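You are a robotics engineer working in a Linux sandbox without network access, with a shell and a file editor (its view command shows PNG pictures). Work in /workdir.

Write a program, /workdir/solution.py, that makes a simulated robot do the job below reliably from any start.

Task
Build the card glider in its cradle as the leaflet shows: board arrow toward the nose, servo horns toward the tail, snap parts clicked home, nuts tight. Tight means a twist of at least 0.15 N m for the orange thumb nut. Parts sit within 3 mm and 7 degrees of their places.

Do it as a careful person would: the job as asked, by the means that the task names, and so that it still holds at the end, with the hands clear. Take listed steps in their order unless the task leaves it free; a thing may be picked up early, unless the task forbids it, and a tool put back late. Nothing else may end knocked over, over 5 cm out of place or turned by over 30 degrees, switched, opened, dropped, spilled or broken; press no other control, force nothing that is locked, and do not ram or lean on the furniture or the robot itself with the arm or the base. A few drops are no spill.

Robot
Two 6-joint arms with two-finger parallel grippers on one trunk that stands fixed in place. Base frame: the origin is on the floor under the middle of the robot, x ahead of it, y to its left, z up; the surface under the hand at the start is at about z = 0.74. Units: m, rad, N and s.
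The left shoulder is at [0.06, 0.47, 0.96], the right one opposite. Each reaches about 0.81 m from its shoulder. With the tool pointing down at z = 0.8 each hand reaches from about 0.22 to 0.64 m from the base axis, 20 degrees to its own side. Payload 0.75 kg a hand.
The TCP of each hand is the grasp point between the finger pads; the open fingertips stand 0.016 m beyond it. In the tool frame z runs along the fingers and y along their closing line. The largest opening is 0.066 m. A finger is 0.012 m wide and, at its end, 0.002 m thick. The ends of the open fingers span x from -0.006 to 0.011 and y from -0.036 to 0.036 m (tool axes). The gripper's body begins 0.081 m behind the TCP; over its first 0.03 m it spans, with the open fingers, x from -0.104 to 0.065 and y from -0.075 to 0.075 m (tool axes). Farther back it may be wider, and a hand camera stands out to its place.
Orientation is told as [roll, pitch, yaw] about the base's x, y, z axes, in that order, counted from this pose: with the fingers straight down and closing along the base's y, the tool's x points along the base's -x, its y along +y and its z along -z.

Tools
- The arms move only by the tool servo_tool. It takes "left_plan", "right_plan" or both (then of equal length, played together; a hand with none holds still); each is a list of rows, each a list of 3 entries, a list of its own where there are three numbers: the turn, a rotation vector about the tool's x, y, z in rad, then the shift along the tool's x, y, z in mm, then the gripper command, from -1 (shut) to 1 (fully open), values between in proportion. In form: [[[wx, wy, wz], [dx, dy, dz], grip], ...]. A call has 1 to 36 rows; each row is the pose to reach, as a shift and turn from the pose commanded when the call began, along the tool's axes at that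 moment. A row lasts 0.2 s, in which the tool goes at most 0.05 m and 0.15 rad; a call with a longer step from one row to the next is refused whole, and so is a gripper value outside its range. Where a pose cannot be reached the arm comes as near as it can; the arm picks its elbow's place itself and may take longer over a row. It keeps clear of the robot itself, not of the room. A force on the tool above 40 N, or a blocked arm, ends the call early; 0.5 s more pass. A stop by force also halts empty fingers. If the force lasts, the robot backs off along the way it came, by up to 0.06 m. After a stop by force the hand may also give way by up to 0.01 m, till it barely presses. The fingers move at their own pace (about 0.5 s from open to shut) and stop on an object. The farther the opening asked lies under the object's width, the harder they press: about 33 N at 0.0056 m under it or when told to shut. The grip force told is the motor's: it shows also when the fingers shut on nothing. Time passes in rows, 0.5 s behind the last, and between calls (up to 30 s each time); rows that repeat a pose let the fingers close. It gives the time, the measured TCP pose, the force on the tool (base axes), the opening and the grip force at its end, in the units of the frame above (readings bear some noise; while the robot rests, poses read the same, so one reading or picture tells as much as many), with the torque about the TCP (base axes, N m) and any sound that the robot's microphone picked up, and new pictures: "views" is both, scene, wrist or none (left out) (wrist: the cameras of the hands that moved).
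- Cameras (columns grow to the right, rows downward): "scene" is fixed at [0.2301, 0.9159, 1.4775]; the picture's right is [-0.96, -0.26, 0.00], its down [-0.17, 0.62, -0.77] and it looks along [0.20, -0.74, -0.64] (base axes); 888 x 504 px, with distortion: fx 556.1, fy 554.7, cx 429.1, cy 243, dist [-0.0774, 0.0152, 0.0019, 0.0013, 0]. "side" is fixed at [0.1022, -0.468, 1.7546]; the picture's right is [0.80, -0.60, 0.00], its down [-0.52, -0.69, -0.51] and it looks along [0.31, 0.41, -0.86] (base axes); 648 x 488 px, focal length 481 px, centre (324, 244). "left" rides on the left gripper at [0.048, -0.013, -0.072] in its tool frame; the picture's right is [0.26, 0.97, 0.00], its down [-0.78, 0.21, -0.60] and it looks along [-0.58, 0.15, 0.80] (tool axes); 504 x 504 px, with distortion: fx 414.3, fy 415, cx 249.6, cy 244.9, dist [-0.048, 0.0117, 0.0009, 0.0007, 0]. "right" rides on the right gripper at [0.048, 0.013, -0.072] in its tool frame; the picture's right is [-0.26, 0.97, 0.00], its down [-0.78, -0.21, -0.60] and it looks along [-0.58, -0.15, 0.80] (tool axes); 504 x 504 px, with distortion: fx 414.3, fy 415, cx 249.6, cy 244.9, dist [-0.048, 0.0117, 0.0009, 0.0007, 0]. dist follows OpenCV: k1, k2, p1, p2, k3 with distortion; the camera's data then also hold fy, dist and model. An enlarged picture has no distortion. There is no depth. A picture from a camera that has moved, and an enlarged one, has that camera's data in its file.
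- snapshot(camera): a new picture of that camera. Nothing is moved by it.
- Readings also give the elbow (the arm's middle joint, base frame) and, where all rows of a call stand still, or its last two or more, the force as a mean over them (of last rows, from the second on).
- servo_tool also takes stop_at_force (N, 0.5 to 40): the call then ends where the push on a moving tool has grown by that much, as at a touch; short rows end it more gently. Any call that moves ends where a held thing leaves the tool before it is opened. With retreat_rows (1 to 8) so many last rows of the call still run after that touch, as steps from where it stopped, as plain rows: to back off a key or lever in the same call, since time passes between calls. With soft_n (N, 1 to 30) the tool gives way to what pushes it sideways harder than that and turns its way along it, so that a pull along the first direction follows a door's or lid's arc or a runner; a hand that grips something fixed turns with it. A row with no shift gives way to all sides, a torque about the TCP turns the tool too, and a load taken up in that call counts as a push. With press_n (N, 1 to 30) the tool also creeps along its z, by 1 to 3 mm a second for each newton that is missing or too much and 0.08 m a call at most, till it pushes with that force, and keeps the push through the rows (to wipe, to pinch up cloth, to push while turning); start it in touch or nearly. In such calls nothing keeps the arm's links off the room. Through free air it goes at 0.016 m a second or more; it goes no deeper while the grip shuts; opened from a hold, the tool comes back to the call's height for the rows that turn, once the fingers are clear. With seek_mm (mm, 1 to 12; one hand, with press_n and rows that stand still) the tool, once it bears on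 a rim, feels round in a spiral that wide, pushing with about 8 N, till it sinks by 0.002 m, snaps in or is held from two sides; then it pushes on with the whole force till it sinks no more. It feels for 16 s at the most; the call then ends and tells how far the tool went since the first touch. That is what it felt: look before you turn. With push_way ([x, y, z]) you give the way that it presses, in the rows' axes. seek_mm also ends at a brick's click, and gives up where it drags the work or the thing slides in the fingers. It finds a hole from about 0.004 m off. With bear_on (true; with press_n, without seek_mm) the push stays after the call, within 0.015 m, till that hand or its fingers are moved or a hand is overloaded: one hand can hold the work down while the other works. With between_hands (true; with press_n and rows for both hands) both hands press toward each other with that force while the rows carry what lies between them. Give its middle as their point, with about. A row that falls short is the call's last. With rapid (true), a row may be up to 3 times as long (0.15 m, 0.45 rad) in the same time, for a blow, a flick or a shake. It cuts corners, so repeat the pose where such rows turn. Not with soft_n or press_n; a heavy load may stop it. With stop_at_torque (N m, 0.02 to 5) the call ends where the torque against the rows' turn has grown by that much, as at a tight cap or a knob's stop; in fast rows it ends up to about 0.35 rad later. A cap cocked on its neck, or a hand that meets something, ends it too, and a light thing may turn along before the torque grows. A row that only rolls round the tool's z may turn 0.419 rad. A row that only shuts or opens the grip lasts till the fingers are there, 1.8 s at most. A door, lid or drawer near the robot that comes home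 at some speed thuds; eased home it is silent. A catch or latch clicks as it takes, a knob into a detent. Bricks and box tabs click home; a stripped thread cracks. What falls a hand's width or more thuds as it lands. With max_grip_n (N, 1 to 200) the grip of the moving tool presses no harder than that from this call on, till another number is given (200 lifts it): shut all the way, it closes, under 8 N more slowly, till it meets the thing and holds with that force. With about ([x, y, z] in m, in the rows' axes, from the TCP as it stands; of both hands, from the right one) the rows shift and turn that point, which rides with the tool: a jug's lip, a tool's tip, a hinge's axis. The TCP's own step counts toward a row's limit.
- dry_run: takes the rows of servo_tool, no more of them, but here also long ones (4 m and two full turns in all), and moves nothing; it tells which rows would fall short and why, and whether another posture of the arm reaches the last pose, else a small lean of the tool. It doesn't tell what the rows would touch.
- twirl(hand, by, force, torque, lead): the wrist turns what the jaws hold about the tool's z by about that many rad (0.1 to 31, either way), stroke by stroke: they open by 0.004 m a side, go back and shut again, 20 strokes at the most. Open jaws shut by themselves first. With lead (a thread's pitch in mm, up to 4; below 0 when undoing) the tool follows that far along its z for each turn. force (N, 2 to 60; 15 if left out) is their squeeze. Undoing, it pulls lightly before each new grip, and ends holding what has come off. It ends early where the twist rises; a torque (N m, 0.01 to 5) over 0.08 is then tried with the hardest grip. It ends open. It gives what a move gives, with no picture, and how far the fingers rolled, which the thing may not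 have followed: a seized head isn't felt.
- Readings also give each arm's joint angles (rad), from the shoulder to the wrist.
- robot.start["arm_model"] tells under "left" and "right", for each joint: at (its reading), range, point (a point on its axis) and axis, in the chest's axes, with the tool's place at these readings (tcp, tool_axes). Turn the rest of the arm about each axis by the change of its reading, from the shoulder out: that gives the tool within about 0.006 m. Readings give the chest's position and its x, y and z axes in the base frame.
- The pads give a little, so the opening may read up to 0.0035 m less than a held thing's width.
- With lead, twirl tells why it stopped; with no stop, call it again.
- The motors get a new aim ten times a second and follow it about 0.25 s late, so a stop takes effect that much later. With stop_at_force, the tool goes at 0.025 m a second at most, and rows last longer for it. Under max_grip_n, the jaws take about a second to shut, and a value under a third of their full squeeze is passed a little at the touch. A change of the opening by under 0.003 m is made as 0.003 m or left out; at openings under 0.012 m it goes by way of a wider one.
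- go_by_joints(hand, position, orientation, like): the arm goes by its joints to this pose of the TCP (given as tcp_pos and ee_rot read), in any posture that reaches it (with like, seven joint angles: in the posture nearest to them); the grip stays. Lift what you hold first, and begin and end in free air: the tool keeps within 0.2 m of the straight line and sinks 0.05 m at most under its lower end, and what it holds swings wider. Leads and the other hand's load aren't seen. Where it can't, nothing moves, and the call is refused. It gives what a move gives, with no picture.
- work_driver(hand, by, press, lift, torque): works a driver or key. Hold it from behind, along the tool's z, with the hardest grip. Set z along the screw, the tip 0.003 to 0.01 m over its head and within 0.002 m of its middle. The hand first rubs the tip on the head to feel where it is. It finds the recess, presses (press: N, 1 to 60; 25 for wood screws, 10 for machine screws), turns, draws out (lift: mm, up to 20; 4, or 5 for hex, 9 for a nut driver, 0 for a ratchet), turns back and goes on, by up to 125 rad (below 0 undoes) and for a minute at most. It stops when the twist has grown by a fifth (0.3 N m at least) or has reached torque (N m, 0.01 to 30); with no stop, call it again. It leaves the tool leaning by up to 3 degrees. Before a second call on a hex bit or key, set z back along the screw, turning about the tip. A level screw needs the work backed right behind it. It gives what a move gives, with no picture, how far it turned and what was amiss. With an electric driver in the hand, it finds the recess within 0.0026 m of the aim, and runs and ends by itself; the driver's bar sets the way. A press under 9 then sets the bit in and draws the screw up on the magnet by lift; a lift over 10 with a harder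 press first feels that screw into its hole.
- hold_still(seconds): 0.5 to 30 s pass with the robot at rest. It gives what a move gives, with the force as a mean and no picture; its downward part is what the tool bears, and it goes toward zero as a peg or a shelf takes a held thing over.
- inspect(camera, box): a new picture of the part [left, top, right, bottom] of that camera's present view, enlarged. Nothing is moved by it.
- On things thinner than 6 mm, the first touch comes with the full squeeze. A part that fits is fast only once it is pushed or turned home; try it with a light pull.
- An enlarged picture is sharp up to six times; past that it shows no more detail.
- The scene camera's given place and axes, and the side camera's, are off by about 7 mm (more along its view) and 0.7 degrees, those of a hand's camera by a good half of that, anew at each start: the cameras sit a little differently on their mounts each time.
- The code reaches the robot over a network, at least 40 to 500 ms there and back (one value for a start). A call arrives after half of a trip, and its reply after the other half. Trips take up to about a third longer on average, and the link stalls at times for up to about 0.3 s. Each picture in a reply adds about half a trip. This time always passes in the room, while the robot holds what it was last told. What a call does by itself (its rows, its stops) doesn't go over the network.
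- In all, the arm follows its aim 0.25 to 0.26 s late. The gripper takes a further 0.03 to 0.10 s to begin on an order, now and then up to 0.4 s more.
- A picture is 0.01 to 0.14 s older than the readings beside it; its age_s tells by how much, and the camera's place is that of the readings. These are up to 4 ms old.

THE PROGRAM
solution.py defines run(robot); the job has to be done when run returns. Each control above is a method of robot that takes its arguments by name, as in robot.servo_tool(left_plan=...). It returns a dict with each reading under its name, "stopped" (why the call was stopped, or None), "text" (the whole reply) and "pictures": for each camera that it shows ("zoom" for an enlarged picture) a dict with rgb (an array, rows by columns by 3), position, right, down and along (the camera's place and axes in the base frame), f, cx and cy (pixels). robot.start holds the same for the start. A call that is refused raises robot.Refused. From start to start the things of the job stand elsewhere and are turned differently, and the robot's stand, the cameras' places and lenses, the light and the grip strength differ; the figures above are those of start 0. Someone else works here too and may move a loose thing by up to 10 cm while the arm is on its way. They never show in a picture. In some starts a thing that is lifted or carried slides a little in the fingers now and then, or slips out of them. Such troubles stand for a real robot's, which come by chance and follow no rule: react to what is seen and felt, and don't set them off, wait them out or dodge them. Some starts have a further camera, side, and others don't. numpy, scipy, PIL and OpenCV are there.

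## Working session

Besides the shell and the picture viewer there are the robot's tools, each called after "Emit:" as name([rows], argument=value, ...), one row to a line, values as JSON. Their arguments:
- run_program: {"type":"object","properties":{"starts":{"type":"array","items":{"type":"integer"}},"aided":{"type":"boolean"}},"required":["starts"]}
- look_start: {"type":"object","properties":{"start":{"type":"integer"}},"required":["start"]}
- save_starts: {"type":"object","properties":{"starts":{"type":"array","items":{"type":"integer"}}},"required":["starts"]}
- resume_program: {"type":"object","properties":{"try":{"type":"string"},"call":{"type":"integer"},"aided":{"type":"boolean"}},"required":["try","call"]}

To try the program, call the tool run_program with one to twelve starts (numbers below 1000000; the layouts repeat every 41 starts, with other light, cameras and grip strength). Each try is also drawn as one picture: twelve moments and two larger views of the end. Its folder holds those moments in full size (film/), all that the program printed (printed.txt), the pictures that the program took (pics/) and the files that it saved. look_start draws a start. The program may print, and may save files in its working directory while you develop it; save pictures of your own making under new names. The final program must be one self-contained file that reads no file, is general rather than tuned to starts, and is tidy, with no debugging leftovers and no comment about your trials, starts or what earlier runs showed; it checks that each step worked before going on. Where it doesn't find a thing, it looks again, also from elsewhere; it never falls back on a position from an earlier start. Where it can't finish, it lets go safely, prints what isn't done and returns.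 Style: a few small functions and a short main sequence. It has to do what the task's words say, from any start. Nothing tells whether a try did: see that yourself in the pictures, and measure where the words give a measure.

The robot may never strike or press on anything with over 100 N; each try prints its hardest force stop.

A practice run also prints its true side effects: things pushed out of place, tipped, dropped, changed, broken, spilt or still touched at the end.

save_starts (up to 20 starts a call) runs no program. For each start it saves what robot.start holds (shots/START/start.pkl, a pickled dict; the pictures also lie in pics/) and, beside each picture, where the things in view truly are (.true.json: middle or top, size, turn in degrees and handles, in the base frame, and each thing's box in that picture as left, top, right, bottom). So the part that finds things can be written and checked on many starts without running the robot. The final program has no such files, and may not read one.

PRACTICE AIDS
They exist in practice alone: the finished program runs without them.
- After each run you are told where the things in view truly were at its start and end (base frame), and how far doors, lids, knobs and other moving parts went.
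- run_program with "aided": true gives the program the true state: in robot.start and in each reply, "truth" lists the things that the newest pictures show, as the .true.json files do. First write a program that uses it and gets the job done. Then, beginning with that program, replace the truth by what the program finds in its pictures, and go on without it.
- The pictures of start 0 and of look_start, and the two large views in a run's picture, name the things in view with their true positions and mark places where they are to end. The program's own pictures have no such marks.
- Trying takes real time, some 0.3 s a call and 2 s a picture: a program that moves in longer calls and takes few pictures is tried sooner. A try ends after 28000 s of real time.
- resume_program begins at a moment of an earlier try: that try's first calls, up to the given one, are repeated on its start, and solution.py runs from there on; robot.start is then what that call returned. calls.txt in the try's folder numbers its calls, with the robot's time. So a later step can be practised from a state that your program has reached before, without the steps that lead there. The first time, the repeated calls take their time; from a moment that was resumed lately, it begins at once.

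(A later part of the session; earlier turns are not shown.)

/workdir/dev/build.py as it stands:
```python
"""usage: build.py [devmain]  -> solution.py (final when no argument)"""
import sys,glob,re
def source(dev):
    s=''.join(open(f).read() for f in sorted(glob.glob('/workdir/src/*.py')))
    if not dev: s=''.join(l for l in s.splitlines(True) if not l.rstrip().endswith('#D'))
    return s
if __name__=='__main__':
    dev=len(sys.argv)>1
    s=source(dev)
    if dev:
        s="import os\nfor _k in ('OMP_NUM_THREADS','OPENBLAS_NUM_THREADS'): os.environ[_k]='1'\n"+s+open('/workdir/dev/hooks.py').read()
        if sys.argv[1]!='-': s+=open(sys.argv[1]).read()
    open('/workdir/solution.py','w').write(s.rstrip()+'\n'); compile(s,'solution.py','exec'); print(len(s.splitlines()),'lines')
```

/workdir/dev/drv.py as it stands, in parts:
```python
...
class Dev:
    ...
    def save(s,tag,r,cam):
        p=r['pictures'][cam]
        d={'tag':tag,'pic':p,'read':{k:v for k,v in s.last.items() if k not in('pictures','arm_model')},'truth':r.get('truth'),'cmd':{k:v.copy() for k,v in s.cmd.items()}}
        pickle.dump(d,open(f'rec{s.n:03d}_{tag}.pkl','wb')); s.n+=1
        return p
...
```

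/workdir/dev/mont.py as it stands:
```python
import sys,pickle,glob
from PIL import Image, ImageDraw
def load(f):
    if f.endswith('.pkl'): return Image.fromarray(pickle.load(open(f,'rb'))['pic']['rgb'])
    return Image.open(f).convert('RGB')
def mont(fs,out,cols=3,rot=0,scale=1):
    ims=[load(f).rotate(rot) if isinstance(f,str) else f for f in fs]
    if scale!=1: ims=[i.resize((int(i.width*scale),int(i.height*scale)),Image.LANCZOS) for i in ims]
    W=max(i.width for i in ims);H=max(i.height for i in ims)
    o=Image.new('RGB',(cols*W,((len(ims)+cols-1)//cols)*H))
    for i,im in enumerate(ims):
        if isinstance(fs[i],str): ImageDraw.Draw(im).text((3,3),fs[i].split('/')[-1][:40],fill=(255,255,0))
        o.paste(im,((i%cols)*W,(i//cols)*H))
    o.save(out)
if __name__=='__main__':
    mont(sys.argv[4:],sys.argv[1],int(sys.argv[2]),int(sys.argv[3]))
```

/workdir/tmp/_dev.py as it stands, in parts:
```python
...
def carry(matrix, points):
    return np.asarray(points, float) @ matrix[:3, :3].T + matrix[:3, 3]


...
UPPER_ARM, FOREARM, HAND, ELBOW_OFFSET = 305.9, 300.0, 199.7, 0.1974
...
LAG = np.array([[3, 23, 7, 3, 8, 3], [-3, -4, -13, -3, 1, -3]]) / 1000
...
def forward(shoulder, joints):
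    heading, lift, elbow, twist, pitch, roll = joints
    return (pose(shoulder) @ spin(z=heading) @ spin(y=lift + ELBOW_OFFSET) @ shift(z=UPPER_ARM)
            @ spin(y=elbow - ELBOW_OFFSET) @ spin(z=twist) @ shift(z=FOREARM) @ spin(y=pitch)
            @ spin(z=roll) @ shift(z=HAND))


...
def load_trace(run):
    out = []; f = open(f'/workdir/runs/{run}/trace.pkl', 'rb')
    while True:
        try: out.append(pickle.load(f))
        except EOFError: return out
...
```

View /workdir/tmp/a.png

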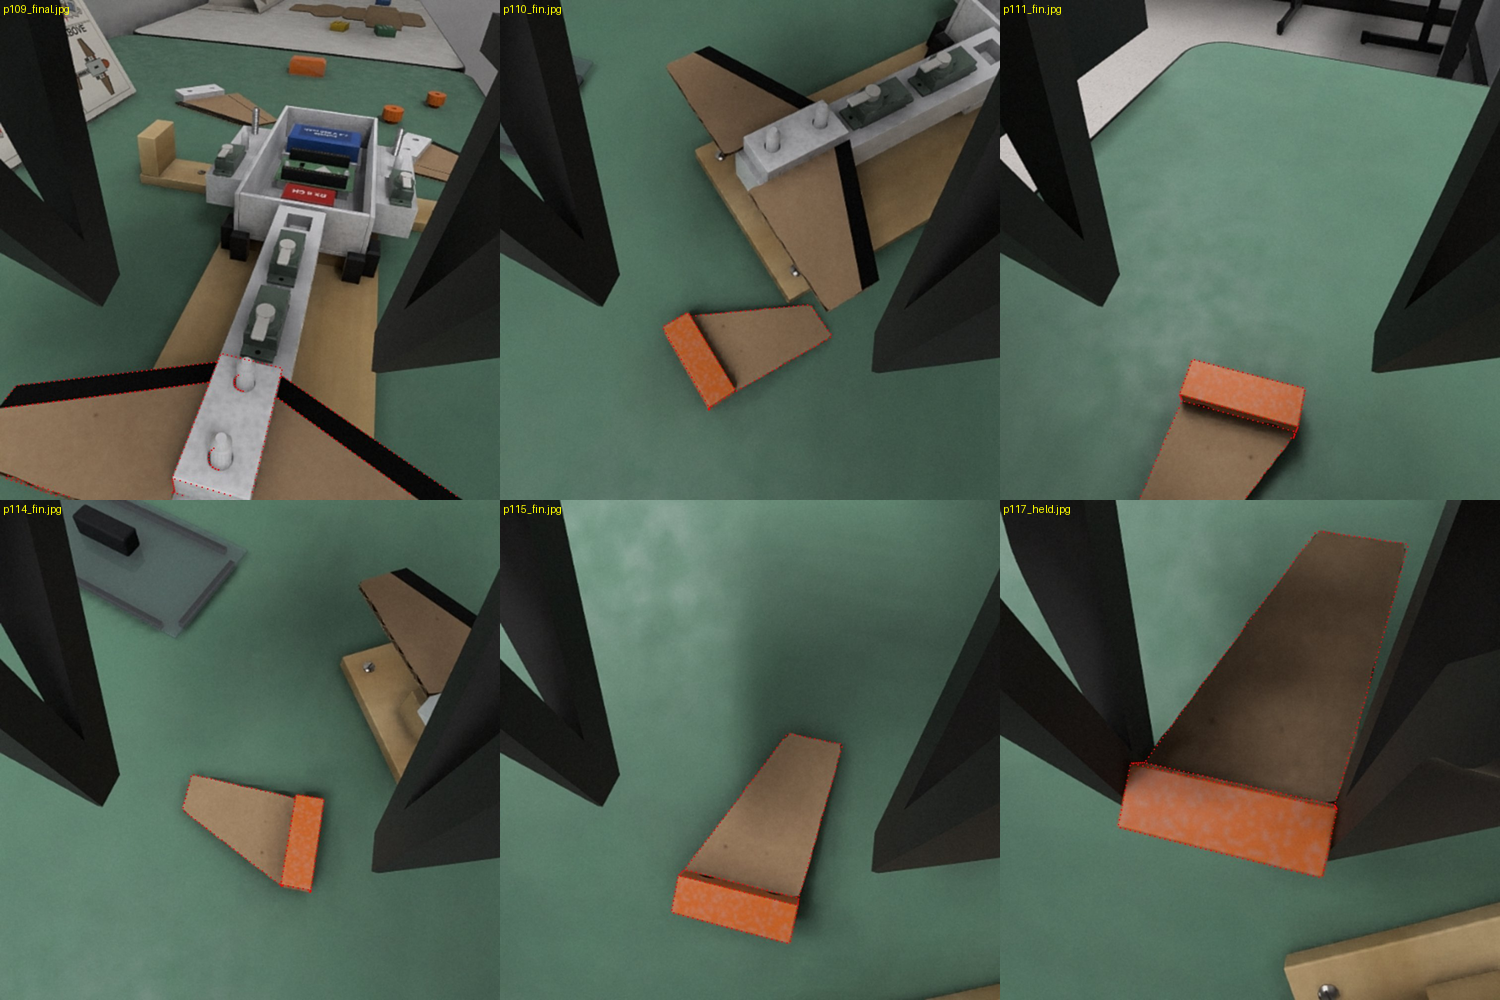

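```bash
cd /workdir; cat > tmp/t16.py <<'P'
from env import *
rows=[]
for st in range(6):
    for t in load_trace(f'023_start{st}'):
        if st==5 and t['call']>1008: continue
        A=np.vstack([t['was'],t['aims']])
        if len(A)<4 or norm(A[-1]-A[-2])>1e-9: continue
        if abs(t['joints']-t['before']).max()<0.05: continue
        lag=t['joints']-A[-1]
        for j in range(6):
            d=np.diff(A[:,j]); nz=np.flatnonzero(abs(d)>1e-6)
            if not len(nz): continue
            s=np.sign(d[nz[-1]]); run=0
            for k in nz[::-1]:
                if np.sign(d[k])!=s: break
                run+=abs(d[k])
            if run>0.06: rows.append((st,t['side']=='right',j,s,lag[j]*1000,*t['joints'],abs(d[nz[-1]]),t['call']))
R=np.array(rows,float); np.save('tmp/lags.npy',R)
def feats(r,j):
    q=r[:,5:11]; up=np.sin(q[:,1]+ELBOW_OFFSET); fo=np.sin(q[:,1]+q[:,2])
    Z=np.array([forward(np.zeros(3),x) for x in q]); z=Z[:,:3,2]; x=Z[:,:3,0]
    # gravity torque of a point on the hand about joint j
    def tq(off):
        out=[]
        for qq in q:
            a=carry(forward(np.zeros(3),qq),off)[2]; e=qq.copy(); e[j]+=1e-4; out.append((carry(forward(np.zeros(3),e),off)[2]-a)*1e4)
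        return np.array(out)
    w=tq((0,0,-HAND)); h=tq((0,0,0))-w; c=tq((100,0,-HAND))-w
    return np.c_[np.ones(len(r)),r[:,3],w/600,h/200,c/100,(j==1)*up]
for j in range(6):
    print('joint',j)
    for st in range(6):
        for side in (0,1):
            r=R[(R[:,0]==st)&(R[:,1]==side)&(R[:,2]==j)]
            if len(r)<25: continue
            X=feats(r,j); y=r[:,4]; w=np.ones(len(y))
            for _ in range(5):
                c=np.linalg.solve((X.T*w)@X+0.05*np.eye(6),(X.T*w)@y); e=y-X@c; w=1/(1+(e/4)**2)
            e0=y-1000*LAG[(r[:,3]>0).astype(int),j]
            print('  ',st,side,len(r),c.round(1),'res med %.1f p90 %.1f | now med %.1f p90 %.1f'%(np.median(abs(e)),np.percentile(abs(e),90),np.median(abs(e0)),np.percentile(abs(e0),90)))
P
timeout 500 dev/py tmp/t16.py
```

```text
joint 0
   0 0 130 [ 0.1  0.6 -0.   0.   0.   0. ] res med 2.8 p90 6.6 | now med 3.6 p90 9.3
   0 1 113 [-2.8  1.8 -0.   0.   0.   0. ] res med 3.7 p90 8.5 | now med 6.7 p90 13.8
   1 0 29 [2.2 0.8 0.  0.  0.  0. ] res med 3.0 p90 6.5 | now med 3.9 p90 10.7
   2 0 44 [2.  0.2 0.  0.  0.  0. ] res med 2.4 p90 7.9 | now med 3.0 p90 11.9
   2 1 27 [-0.9  1.5  0.   0.   0.   0. ] res med 2.1 p90 6.9 | now med 4.7 p90 7.4
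   3 0 67 [ 0.7 -0.9  0.   0.   0.   0. ] res med 2.4 p90 6.7 | now med 2.6 p90 8.7
   3 1 26 [ 0.5  1.   0.  -0.  -0.   0. ] res med 3.0 p90 7.7 | now med 4.1 p90 10.9
   4 0 58 [ 7.2  1.9 -0.   0.   0.   0. ] res med 5.0 p90 13.1 | now med 10.0 p90 21.6
   4 1 54 [-0.5  0.8  0.  -0.   0.   0. ] res med 1.7 p90 6.7 | now med 4.1 p90 10.0
   5 0 46 [1.8 0.2 0.  0.  0.  0. ] res med 3.3 p90 8.6 | now med 4.1 p90 10.6
   5 1 111 [ 0.2 -0.6 -0.   0.   0.   0. ] res med 1.5 p90 4.1 | now med 2.2 p90 6.3
joint 1
   0 0 148 [ -5.5 -11.8  -5.3   2.1   1.6  18.6] res med 2.7 p90 8.1 | now med 5.4 p90 16.4
   0 1 108 [ -0.1 -14.6   0.2 -13.3   3.    0.3] res med 4.9 p90 11.7 | now med 8.6 p90 18.1
   1 0 55 [ -4.3 -14.4  -0.9   3.1  -0.   16.5] res med 2.2 p90 5.5 | now med 2.8 p90 11.3
   2 0 86 [ -0.8 -14.3   8.3  -3.1   1.5  20.7] res med 2.6 p90 8.4 | now med 5.0 p90 13.1
   2 1 49 [ -8.5 -13.2 -18.6  -0.5  -1.4   6.9] res med 1.8 p90 5.7 | now med 3.5 p90 11.0
   3 0 118 [ -0.6 -14.2   5.2   8.2   1.3  25.5] res med 3.6 p90 8.2 | now med 5.5 p90 14.5
   3 1 41 [ -8.4 -14.1 -14.6   1.6  -3.1  12.8] res med 2.5 p90 6.1 | now med 4.8 p90 16.0
   4 0 64 [ -1.3 -15.8   5.1   9.    0.   16.5] res med 3.0 p90 9.2 | now med 8.0 p90 15.5
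   4 1 63 [-10.2 -11.9 -19.7  -1.   -0.1   6.7] res med 2.6 p90 8.0 | now med 4.8 p90 15.5
   5 0 87 [ -2.8 -12.6   2.5   2.5  -0.   16.3] res med 2.1 p90 7.8 | now med 4.9 p90 12.1
   5 1 139 [-13.8 -15.5 -17.6  -4.5   1.6  15.4] res med 2.4 p90 5.3 | now med 7.7 p90 12.5
joint 2
   0 0 135 [  0.5  -1.4 -12.6  12.7  -2.4   0. ] res med 5.0 p90 13.7 | now med 10.8 p90 23.3
   0 1 99 [ 4.9 -8.2  0.4  2.5 -3.2  0. ] res med 5.6 p90 14.8 | now med 8.2 p90 15.1
   1 0 33 [ 2.6 -5.6 -2.5  3.7  0.1  0. ] res med 5.1 p90 11.7 | now med 8.8 p90 17.8
   2 0 49 [ -3.5  -5.4 -12.4   5.5   0.1   0. ] res med 2.6 p90 10.7 | now med 7.6 p90 16.7
   2 1 35 [-6.1 -2.7  1.8 -3.3  5.2  0. ] res med 3.0 p90 10.4 | now med 6.7 p90 19.3
   3 0 76 [-0.7 -4.3 -7.2  2.3  0.8  0. ] res med 4.1 p90 12.7 | now med 7.8 p90 16.6
   3 1 31 [-10.   -1.8  -6.8 -11.1   6.5   0. ] res med 4.8 p90 9.9 | now med 9.4 p90 17.8
   4 0 58 [ 2.8 -6.8 -7.8 -0.1  3.   0. ] res med 3.9 p90 12.9 | now med 12.1 p90 21.3
   4 1 53 [-5.3 -2.9 -2.1 -7.2  5.4  0. ] res med 2.9 p90 9.8 | now med 8.2 p90 15.7
   5 0 54 [ -5.9  -5.4 -16.8   1.1   1.2   0. ] res med 2.6 p90 8.7 | now med 5.5 p90 15.2
   5 1 123 [-3.5 -2.   4.7 13.7 -4.7  0. ] res med 4.2 p90 10.5 | now med 9.7 p90 22.5
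joint 3
   0 0 65 [-5.8 -3.4  0.  12.8 -4.4  0. ] res med 5.3 p90 10.1 | now med 7.0 p90 15.6
   0 1 67 [  7.4   1.8  -0.    1.5 -10.4   0. ] res med 8.8 p90 16.7 | now med 8.8 p90 22.2
   2 0 27 [-13.3  -4.7   0.   14.6 -10.2   0. ] res med 5.0 p90 18.9 | now med 12.6 p90 23.6
   3 0 57 [-15.   -2.5   0.   -1.2   2.9   0. ] res med 5.3 p90 16.9 | now med 14.1 p90 21.7
   4 0 34 [-10.8  -5.   -0.   14.8  -8.7   0. ] res med 6.1 p90 15.3 | now med 11.5 p90 23.3
   4 1 34 [ 3.5 -4.3  0.  15.6 -0.3  0. ] res med 7.5 p90 14.9 | now med 8.2 p90 15.1
   5 0 33 [-7.9 -1.   0.  10.7 -0.4  0. ] res med 3.4 p90 13.2 | now med 8.2 p90 16.4
   5 1 100 [-0.7 -3.6  0.  -2.8 -2.   0. ] res med 2.2 p90 6.6 | now med 2.2 p90 6.7
joint 4
   0 0 135 [ 0.4 -2.5 -0.  -8.  -1.2  0. ] res med 2.9 p90 8.7 | now med 5.4 p90 12.9
   0 1 116 [ 0.8 -4.5 -0.  -3.  -6.7  0. ] res med 4.0 p90 11.1 | now med 8.4 p90 15.6
   1 0 51 [-2.4 -3.8 -0.   0.1 -1.2  0. ] res med 3.3 p90 8.0 | now med 7.8 p90 13.3
   2 0 84 [-0.6 -2.3 -0.  -8.2 -0.4  0. ] res med 2.7 p90 7.6 | now med 6.0 p90 12.2
   2 1 56 [  7.7  -1.6   0.  -11.9  -2.9   0. ] res med 2.3 p90 7.4 | now med 3.4 p90 9.4
   3 0 116 [-1.1 -2.7  0.  -2.8  0.6  0. ] res med 3.5 p90 10.4 | now med 6.2 p90 13.9
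   3 1 34 [ 5.2 -1.6  0.  -7.  -3.4  0. ] res med 2.5 p90 7.5 | now med 4.1 p90 10.6
   4 0 55 [-3.  -2.9 -0.  -7.8 -0.5  0. ] res med 3.7 p90 10.5 | now med 8.6 p90 17.5
   4 1 68 [ 3.9 -3.   0.   0.3 -3.3  0. ] res med 3.8 p90 8.0 | now med 4.6 p90 9.7
   5 0 94 [-2.6 -1.8  0.  -2.6 -0.1  0. ] res med 3.1 p90 10.3 | now med 7.5 p90 13.9
   5 1 137 [  8.9  -0.1  -0.  -16.3  -2.9   0. ] res med 3.6 p90 8.3 | now med 6.3 p90 13.4
joint 5
   0 0 83 [-0.7 -3.2  0.   0.   5.5  0. ] res med 3.0 p90 7.7 | now med 3.2 p90 8.5
   0 1 72 [-12.5  -2.7   0.   -0.  -13.2   0. ] res med 4.8 p90 14.6 | now med 12.8 p90 26.4
   1 0 27 [ 1.1 -2.3  0.   0.   1.   0. ] res med 3.8 p90 13.0 | now med 3.5 p90 11.1
   2 0 47 [  6.4  -5.1   0.   -0.  -13.1   0. ] res med 6.0 p90 12.2 | now med 5.4 p90 18.1
   2 1 158 [ -1.1  -4.9  -0.   -0.  -12.9   0. ] res med 2.5 p90 6.5 | now med 3.3 p90 7.6
   3 0 76 [  5.3  -4.3   0.   -0.  -10.8   0. ] res med 4.6 p90 11.5 | now med 5.7 p90 14.4
   3 1 26 [ 1.  -2.7 -0.   0.   4.5  0. ] res med 2.5 p90 12.6 | now med 3.5 p90 12.0
   4 0 39 [  5.7  -0.7   0.    0.  -21.2   0. ] res med 6.1 p90 20.9 | now med 7.2 p90 27.4
   4 1 40 [-1.1 -1.7  0.  -0.   5.9  0. ] res med 4.4 p90 10.8 | now med 4.0 p90 11.3
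   5 0 55 [ 6.2 -1.7  0.  -0.   2.4  0. ] res med 5.6 p90 12.6 | now med 6.9 p90 16.3
   5 1 114 [ 0.6 -4.9  0.   0.  16.6  0. ] res med 2.5 p90 6.6 | now med 3.6 p90 6.6
```

```bash
cd /workdir && wc -l src/*.py && cat src/01_*.py src/02_*.py src/03_*.py
```

```text
   70 src/01_math.py
  166 src/02_shape.py
   99 src/03_kit.py
  189 src/04_see.py
  233 src/05_arm.py
  177 src/06_bench.py
   99 src/07_move.py
  203 src/08_plan.py
  249 src/09_work.py
   91 src/10_nut.py
  104 src/11_main.py
 1680 total
"""Builds the card glider: finds the kit with the hand cameras, then fits its parts in the leaflet's order."""
import itertools
from functools import cached_property, lru_cache

import cv2
import numpy as np
from numpy.linalg import inv, norm
from scipy.spatial import ConvexHull
from scipy.spatial.transform import Rotation

# ---------------------------------------------------------------- poses (mm, rad)

DEG = np.pi / 180
TABLE_Z = 740.0


class Trouble(Exception):
    """A step did not work out."""


def turn(vector):
    return cv2.Rodrigues(np.array(vector, float))[0]


def pose(place=(0, 0, 0), axes=np.eye(3)):
    matrix = np.eye(4)
    matrix[:3, :3], matrix[:3, 3] = axes, place
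    return matrix


def shift(x=0.0, y=0.0, z=0.0):
    return pose((x, y, z))


def spin(x=0.0, y=0.0, z=0.0):
    return pose(axes=turn((x, y, z)))


def nudge(six):
    """The pose for a shift (first three numbers) and a rotation vector (last three)."""
    return pose(six[:3], turn(six[3:]))


def gap(start, end):
    """The six numbers with which start @ nudge(...) gives end."""
    step = inv(start) @ end
    return np.r_[step[:3, 3], Rotation.from_matrix(step[:3, :3]).as_rotvec()]


def carry(matrix, points):
    return np.asarray(points, float) @ matrix[:3, :3].T + matrix[:3, 3]


def apart(start, end, point):
    """How a point that rides along shifts from one pose to another, and the turn, in the room's axes."""
    return np.r_[carry(end, point) - carry(start, point), Rotation.from_matrix(end[:3, :3] @ start[:3, :3].T).as_rotvec()]


def unit(vectors):
    return vectors / np.maximum(norm(vectors, axis=-1, keepdims=True), 1e-9)


def doubt(mm, degrees, frame=np.eye(4)):
    """Covariance of a nudge whose spread is given along and about the axes of `frame`."""
    root = np.kron(np.eye(2), frame[:3, :3])
    root[:3, 3:] = np.cross(frame[:3, 3], frame[:3, :3].T).T
    root = root * np.r_[np.ones(3) * mm, np.ones(3) * np.array(degrees) * DEG]
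    return root @ root.T


# ---------------------------------------------------------------- shapes made of coloured convex solids

# Each colour as seen against the table: log brightness, log red/green, log blue/green, then their spreads.
TINTS = {
    'table': (-0.1, 0.0, 0.0, 0.4, 0.05, 0.035),
    'white': (0.45, 0.28, 0.16, 0.35, 0.06, 0.045),
    'paper': (0.4, 0.3, 0.11, 0.45, 0.06, 0.06),
    'wood': (0.2, 0.44, -0.15, 0.35, 0.06, 0.07),
    'card': (0.15, 0.46, -0.09, 0.25, 0.07, 0.05),
    'orange': (-0.05, 0.86, -0.46, 0.4, 0.16, 0.25),
    'red': (-0.3, 1.25, 0.1, 0.55, 0.3, 0.12),
    'blue': (-0.45, -0.25, 0.7, 0.4, 0.27, 0.17),
    'black': (-1.15, 0.27, 0.1, 0.4, 0.11, 0.11),
    'pcb': (0.15, 0.01, -0.06, 0.25, 0.07, 0.05),
    'grey': (-0.4, 0.16, 0.06, 0.38, 0.06, 0.05),
    'glass': (-0.05, 0.18, 0.13, 0.3, 0.06, 0.04),
    'hole': (-0.5, 0.3, 0.0, 0.7, 0.45, 0.35),
    'silver': (0.0, 0.26, 0.14, 0.6, 0.06, 0.05)}
TINT, TINT_SPREAD = np.hsplit(np.array(list(TINTS.values())), 2)
LOG_RGB = TINT @ np.array([[3, 3, 3], [2, -1, -1], [-1, -1, 2]]) / 3


def box(x, y, z):
    return np.array(list(itertools.product(x, y, z)), float)


def both(half, middle=0.0):
    return middle - half, middle + half


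def slab(outline, z):
    return np.array([(x, y, level) for x, y in outline for level in z], float)


def round_solid(x, y, *rings, sides=12):
    """A solid of revolution about an upright axis, from (radius, height) rings."""
    angles = np.arange(sides) * 2 * np.pi / sides
    return np.array([(x + r * np.cos(a), y + r * np.sin(a), z) for r, z in rings for a in angles])


def spot(x, y, radius, z):
    return round_solid(x, y, (radius, z - 0.01), (radius, z + 0.01))


def peg(x, y, radius, foot, top):
    return round_solid(x, y, (radius, foot), (radius, top - radius), (radius / 2, top))


def bevelled(x, y, z, foot, top):
    """A box with its lower and upper edges cut back."""
    ends = [box((x[0] + cut, x[1] - cut), (y[0] + cut, y[1] - cut), (level,)) for cut, level in zip((foot, top), z)]
    return np.vstack([box(x, y, (z[0] + foot, z[1] - top)), *ends])


def walls(x, y, inner_x, inner_y, z):
    return [box((x[0], inner_x[0]), y, z), box((inner_x[1], x[1]), y, z),
            box(inner_x, (y[0], inner_y[0]), z), box(inner_x, (inner_y[1], y[1]), z)]


def mirrored(*solids):
    return [solid * (1, side, 1) for solid in solids for side in (1, -1)]


class Shape:
    """Coloured convex solids, with the planes that bound them and the edges between these."""

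    def __init__(self, **solids_by_colour):
        self.by_colour = solids_by_colour
        self.solids = [solid for group in solids_by_colour.values() for solid in group]
        colours = [list(TINTS).index(name) for name, group in solids_by_colour.items() for _ in group]
        self.corners = np.vstack(self.solids)
        planes, edges, first, offset = [], [], [], 0
        for solid in self.solids:
            hull = ConvexHull(solid)
            face = np.argmax(hull.equations[:, :3] @ hull.equations[:, :3].T > 0.99999, axis=1)
            kept, face = np.unique(face, return_inverse=True)
            first.append(len(planes))
            for i, j in zip(*np.nonzero(face[hull.neighbors] > face[:, None])):
                ends = np.delete(hull.simplices[i], j) + offset
                edges.append([*ends, face[i] + first[-1], face[hull.neighbors[i, j]] + first[-1]])
            planes += list(hull.equations[kept])
            offset += len(solid)
        self.planes, self.edges = np.array(planes), np.array(edges)
        self.first, self.last = np.array(first), np.array(first[1:] + [len(planes)])
        self.colours = np.repeat(colours, self.last - self.first)
        self.centres = np.array([solid.mean(0) for solid in self.solids])
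        self.radii = np.array([norm(solid - solid.mean(0), axis=1).max() for solid in self.solids])
        self.middle = (self.corners.min(0) + self.corners.max(0)) / 2
        self.half = self.corners.max(0) - self.middle
        self.radius = norm(self.corners - self.middle, axis=1).max()

    def hit(self, eye, rays):
        """For unit rays from eye: the distance to the shape (inf for a miss) and the plane met."""
        distance, plane = np.full(len(rays), np.inf), np.zeros(len(rays), int)
        height, toward = self.planes[:, :3] @ eye + self.planes[:, 3], self.centres - eye
        aimed = (toward @ rays.T) ** 2 > ((toward ** 2).sum(1) - self.radii ** 2)[:, None]
        for solid in np.flatnonzero(aimed.any(1)):
            start, end, near = self.first[solid], self.last[solid], np.flatnonzero(aimed[solid])
            slope = self.planes[start:end, :3] @ rays[near].T + 1e-12
            reach = -height[start:end, None] / slope
            entry = np.where(slope < 0, reach, -np.inf)
            inside, leave = entry.max(0), np.where(slope > 0, reach, np.inf).min(0)
            met = (inside < leave) & (inside > 0) & (inside < distance[near])
            distance[near[met]], plane[near[met]] = inside[met], start + entry[:, met].argmax(0)
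        return distance, plane

    def clearance(self, points):
        """About how far each point lies outside the shape."""
        result = (abs(points - self.middle) - self.half).max(1)
        near = np.flatnonzero(result < 40)
        if len(near):
            heights = self.planes[:, :3] @ points[near].T + self.planes[:, 3:]
            nearest = np.min([heights[start:end].max(0) for start, end in zip(self.first, self.last)], axis=0)
            result[near] = np.maximum(result[near], nearest)
        return result

    def skin(self, spacing):
        """Points about evenly spread over the surfaces of the solids."""
        points = []
        for triangle in np.vstack([solid[ConvexHull(solid).simplices] for solid in self.solids]):
            n = int(np.ptp(triangle, axis=0).max() / spacing) + 1
            points.append(np.array([(i, j, n - i - j) for i in range(n + 1) for j in range(n + 1 - i)]) @ triangle / n)
        points = np.vstack([self.corners, *points])
        return points[np.unique(np.floor(points / spacing), axis=0, return_index=True)[1]]

    @cached_property
    def points(self):
        return np.vstack([self.corners, self.skin(8)])

    @cached_property
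    def outline(self):
        return self.skin(20)

    def edge_samples(self, eye, spacing):
        """Edge numbers and fractions along them, for the creases and outlines that face the eye."""
        facing = self.planes[:, :3] @ eye + self.planes[:, 3] > 0
        a, b = self.edges[:, 2], self.edges[:, 3]
        sharp = (self.planes[a, :3] * self.planes[b, :3]).sum(1) < 0.75
        length = norm(self.corners[self.edges[:, 0]] - self.corners[self.edges[:, 1]], axis=1)
        shown = (facing[a] != facing[b]) | (sharp & facing[a])
        counts = np.where(shown & (length > 0.5), np.ceil(length / spacing), 0).astype(int)
        edge = np.repeat(np.arange(len(counts)), counts)
        return edge, (np.arange(len(edge)) - np.repeat(np.cumsum(counts) - counts, counts) + 0.5) / counts[edge]


def trace(things, eye, rays):
    """Distance, colour number and surface normal of what each ray meets among (shape, pose) pairs."""
    distance, colour = np.full(len(rays), 1e5), np.zeros(len(rays), int)
    normal = np.tile((0.0, 0.0, 1.0), (len(rays), 1))
    for shape, where in things:
        reach, plane = shape.hit(carry(inv(where), eye), rays @ where[:3, :3])
        met = reach < distance
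        distance[met], colour[met] = reach[met], shape.colours[plane[met]]
        normal[met] = shape.planes[plane[met], :3] @ where[:3, :3].T
    return distance, colour, normal


def clearance(things, points):
    """About how far each point lies from the nearest of these things, up to 100 mm."""
    result, middle, radius = np.full(len(points), 100.0), (points.min(0) + points.max(0)) / 2, norm(np.ptp(points, axis=0))
    for shape, where in things:
        if norm(carry(where, shape.middle) - middle) < shape.radius + radius / 2 + 60:
            result = np.minimum(result, shape.clearance((points - where[:3, 3]) @ where[:3, :3]))
    return result


# ---------------------------------------------------------------- the kit (x to the nose, z up, origin underneath)


def card_panel(root, tip):
    """A swept card and its black leading edge, from (trailing x, leading x, y) at root and tip."""
    (back_a, front_a, a), (back_b, front_b, b) = root, tip
    border = [(front_a - 9, a), (front_b - 9, b)]
    return slab([(back_a, a), (back_b, b), *border], (0, 3)), slab([(front_a, a), (front_b, b), *border], (0, 3))


def wing(side):
    card, edge = (solid * (1, side, 1) for solid in card_panel((-51, 43, 14), (-41, 1, 124)))
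    return Shape(white=[box(both(30), both(14), (0, 10))], hole=[spot(x, 0, 3.7, 10) for x in (15, -18)],
                 card=[card], black=[edge])


def nose_section(x, half, foot, top, cut):
    return np.vstack([box((x,), both(half), (foot + 2, top - cut)), box((x,), both(half - cut), (top,)),
                      box((x,), both(half - 2), (foot,))])


def hatch_rim(ends):
    """One side of the clear lid, cut back so that the lip shows through it."""
    return np.vstack([slab(ends, (5, 7)), slab(ends - 3.4 * np.sign(ends), (5,))])


TAIL_CARD, TAIL_EDGE = card_panel((-32, 24, 11), (-32, -6, 75))
SHAPES = {
    'board': Shape(
        pcb=[box(both(20), both(29), (0, 1.6))], hole=[spot(0, y, 3.2, 1.6) for y in (23, -23)],
        black=[box(x, both(24), (1.6, 10.5)) for x in ((15, 20), (-20, -15))] + [box((-12, -1), (5, 16), (1.6, 3))],
        white=[box((-11, 1), (-8, -2), (1.6, 1.62)), slab([(1, -13), (1, 3), (13, -5)], (1.6, 1.62))]),
    'receiver': Shape(red=[bevelled(both(10), both(17), (0, 20), 1.5, 0.8)]),
    'battery': Shape(blue=[bevelled(both(15), both(30), (0, 22), 1.5, 1.5)]),
    'boom': Shape(white=[
        *[box(x, both(14), (0, 22)) for x in ((-84.5, -24.9), (3.9, 19.1), (47.9, 62.2), (76.8, 84.5))],
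        *mirrored(box((-24.9, 47.9), (6.9, 14), (0, 22)), box((62.2, 76.8), (7.3, 14), (0, 22))),
        box((-24.9, 47.9), both(14), (0, 3)), *[peg(x, 0, 3, 22, 44) for x in (-72.5, -46.5)]]),
    'servo': Shape(
        grey=[bevelled(both(14), both(6.5), (0, 27), 1, 0), box(both(19), both(6.5), (19, 21)),
              round_solid(-7.5, 0, (6.2, 27), (6.2, 31))],
        white=[round_solid(-7.5, 0, (3.6, 31), (3.6, 35)), box((-21, -7.5), both(2.5), (33, 34.5))],
        silver=[box(both(10), both(6.51), (5.5, 15.5))]),
    'tailplane': Shape(white=[box(both(22), both(11), (0, 10))], hole=[spot(x, 0, 3.5, 10) for x in (13, -13)],
                       card=mirrored(TAIL_CARD), black=mirrored(TAIL_EDGE)),
    'fin': Shape(orange=[box(both(22), both(9), (0, 14))], hole=[spot(x, 0, 3.8, 0) for x in (13, -13)],
                 card=[np.vstack([box((-22, 22), both(1.5), (14,)), box((-26, -6), both(1.5), (72,))])]),
    'left wing': wing(1),
    'right wing': wing(-1),
    'nut': Shape(orange=[round_solid(0, 0, (12, 6), (12, 18), sides=20), round_solid(0, 0, (7, 0), (7, 6))],
                 hole=[spot(0, 0, 3.3, 18)]),
    'hatch': Shape(
        glass=[*mirrored(hatch_rim([(85, 42), (-85, 42)])), *[hatch_rim([(x, 42), (x, -42)]) for x in (85, -85)],
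               box(both(78.6), both(35.6), (0, 0.05))],
        grey=[*mirrored(box(both(70), (35.6, 38.6), (0, 5))),
              *[box(both(1.5, x), both(30), (0, 5)) for x in (80.1, -80.1)]],
        black=[bevelled(both(22), both(6), (7, 23), 0, 0.8)]),
    'nose': Shape(orange=[np.vstack([nose_section(-29.5, 28, 0, 24, 4), nose_section(-4.5, 28, 0, 24, 4),
                                     nose_section(15.5, 19, 0.2, 19, 4), nose_section(29.5, 7, 2, 12, 3.5)])])}
CRADLE = Shape(
    white=[*walls(both(85), both(42), both(82), both(39), (22, 53)), box(both(85), both(42), (22, 24.5)),
           *walls(both(18.4, 48), both(33.4), both(15.6, 48), both(30.6), (24.5, 31)),
           *walls(both(13.4, -54), both(20.4), both(10.6, -54), both(17.6), (24.5, 31)),
           *[box(both(14.5, x), both(14), (22, 29)) for x in (99.5, -99.5)],
           *[box(both(7, x), both(7), (29, 43.3)) for x in (101, -101)],
           *mirrored(box((-20, 12), (19.1, 26.9), (24.5, 33)), peg(-4, 23, 2.35, 33, 40.3),
                     box((-12, 48), (42, 72), (32.6, 43)), peg(0, 58, 3, 43, 57.3),
                     *walls((-64, -26), (42, 68), both(14.35, -45), both(6.85, 57), (29.5, 51.2)),
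                     box((-64, -26), (42, 68), (29.5, 32)))],
    silver=mirrored(round_solid(33, 58, (3, 43), (3, 63.8), (2, 65.3))),
    black=[solid * (end, 1, 1) for end in (1, -1)
           for solid in mirrored(box((85.3, 93), (31, 42), (8, 26.5)), box((68, 84), (42, 51), (8, 26.5)))],
    wood=[box((-262, 118), both(54), (0, 8)), box((-5, 35), both(150), (0, 8)), box((-83, 105), both(27), (8, 22)),
          box((-246, -207), both(12), (8, 29)), *mirrored(box((-5, 35), (132.3, 148), (8, 42.8)))])
LEAFLET = Shape(paper=[np.vstack([box((0, 3), both(210), (4,)), box((152, 155), both(210), (268,))]),
                       box((0, 190), both(210), (0, 4))])
PLATFORM = Shape(black=[box((-200, 176), both(590), (780, 838)),
                        *mirrored(round_solid(60, 470, (85, 838), (85, 1000)))])
HAND_BODY = Shape(black=[box((-25, 32), both(76), (-112, -81)), box((-106, -20), both(32), (-160, -98)),
                         box((38, 68), both(26), (-92, -60)), box(both(45), both(45), (-245, -112))])
FINGER_SECTIONS = [(-1.4, 8.6, 0, 1.8, 16), (-14.7, 16.3, 3.7, 18.4, -22.1), (-22.3, 22.5, 5.8, 24.6, -44),
                   (-25, 27, 6, 24, -52), (-19, 19, 7, 24, -81)]
TIP = shift(3.6, 0, 16)
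WIDEST = 66.0


def finger(opening, sections=FINGER_SECTIONS):
    rings = [box((x0, x1), (opening / 2 + inner, opening / 2 + outer), (z,)) for x0, x1, inner, outer, z in sections]
    return list(map(np.vstack, zip(rings, rings[1:])))


@lru_cache(None)
def hand_points(opening):
    """Points on the hand, and the room that each should keep."""
    end, rest = Shape(black=finger(opening)[:1]), Shape(black=finger(opening)[1:])
    points = np.vstack([*mirrored(end.corners, end.skin(3.5), rest.skin(9)), HAND_BODY.corners, HAND_BODY.skin(20)])
    return points, 0.8 + 0.07 * (TIP[2, 3] - points[:, 2])
```

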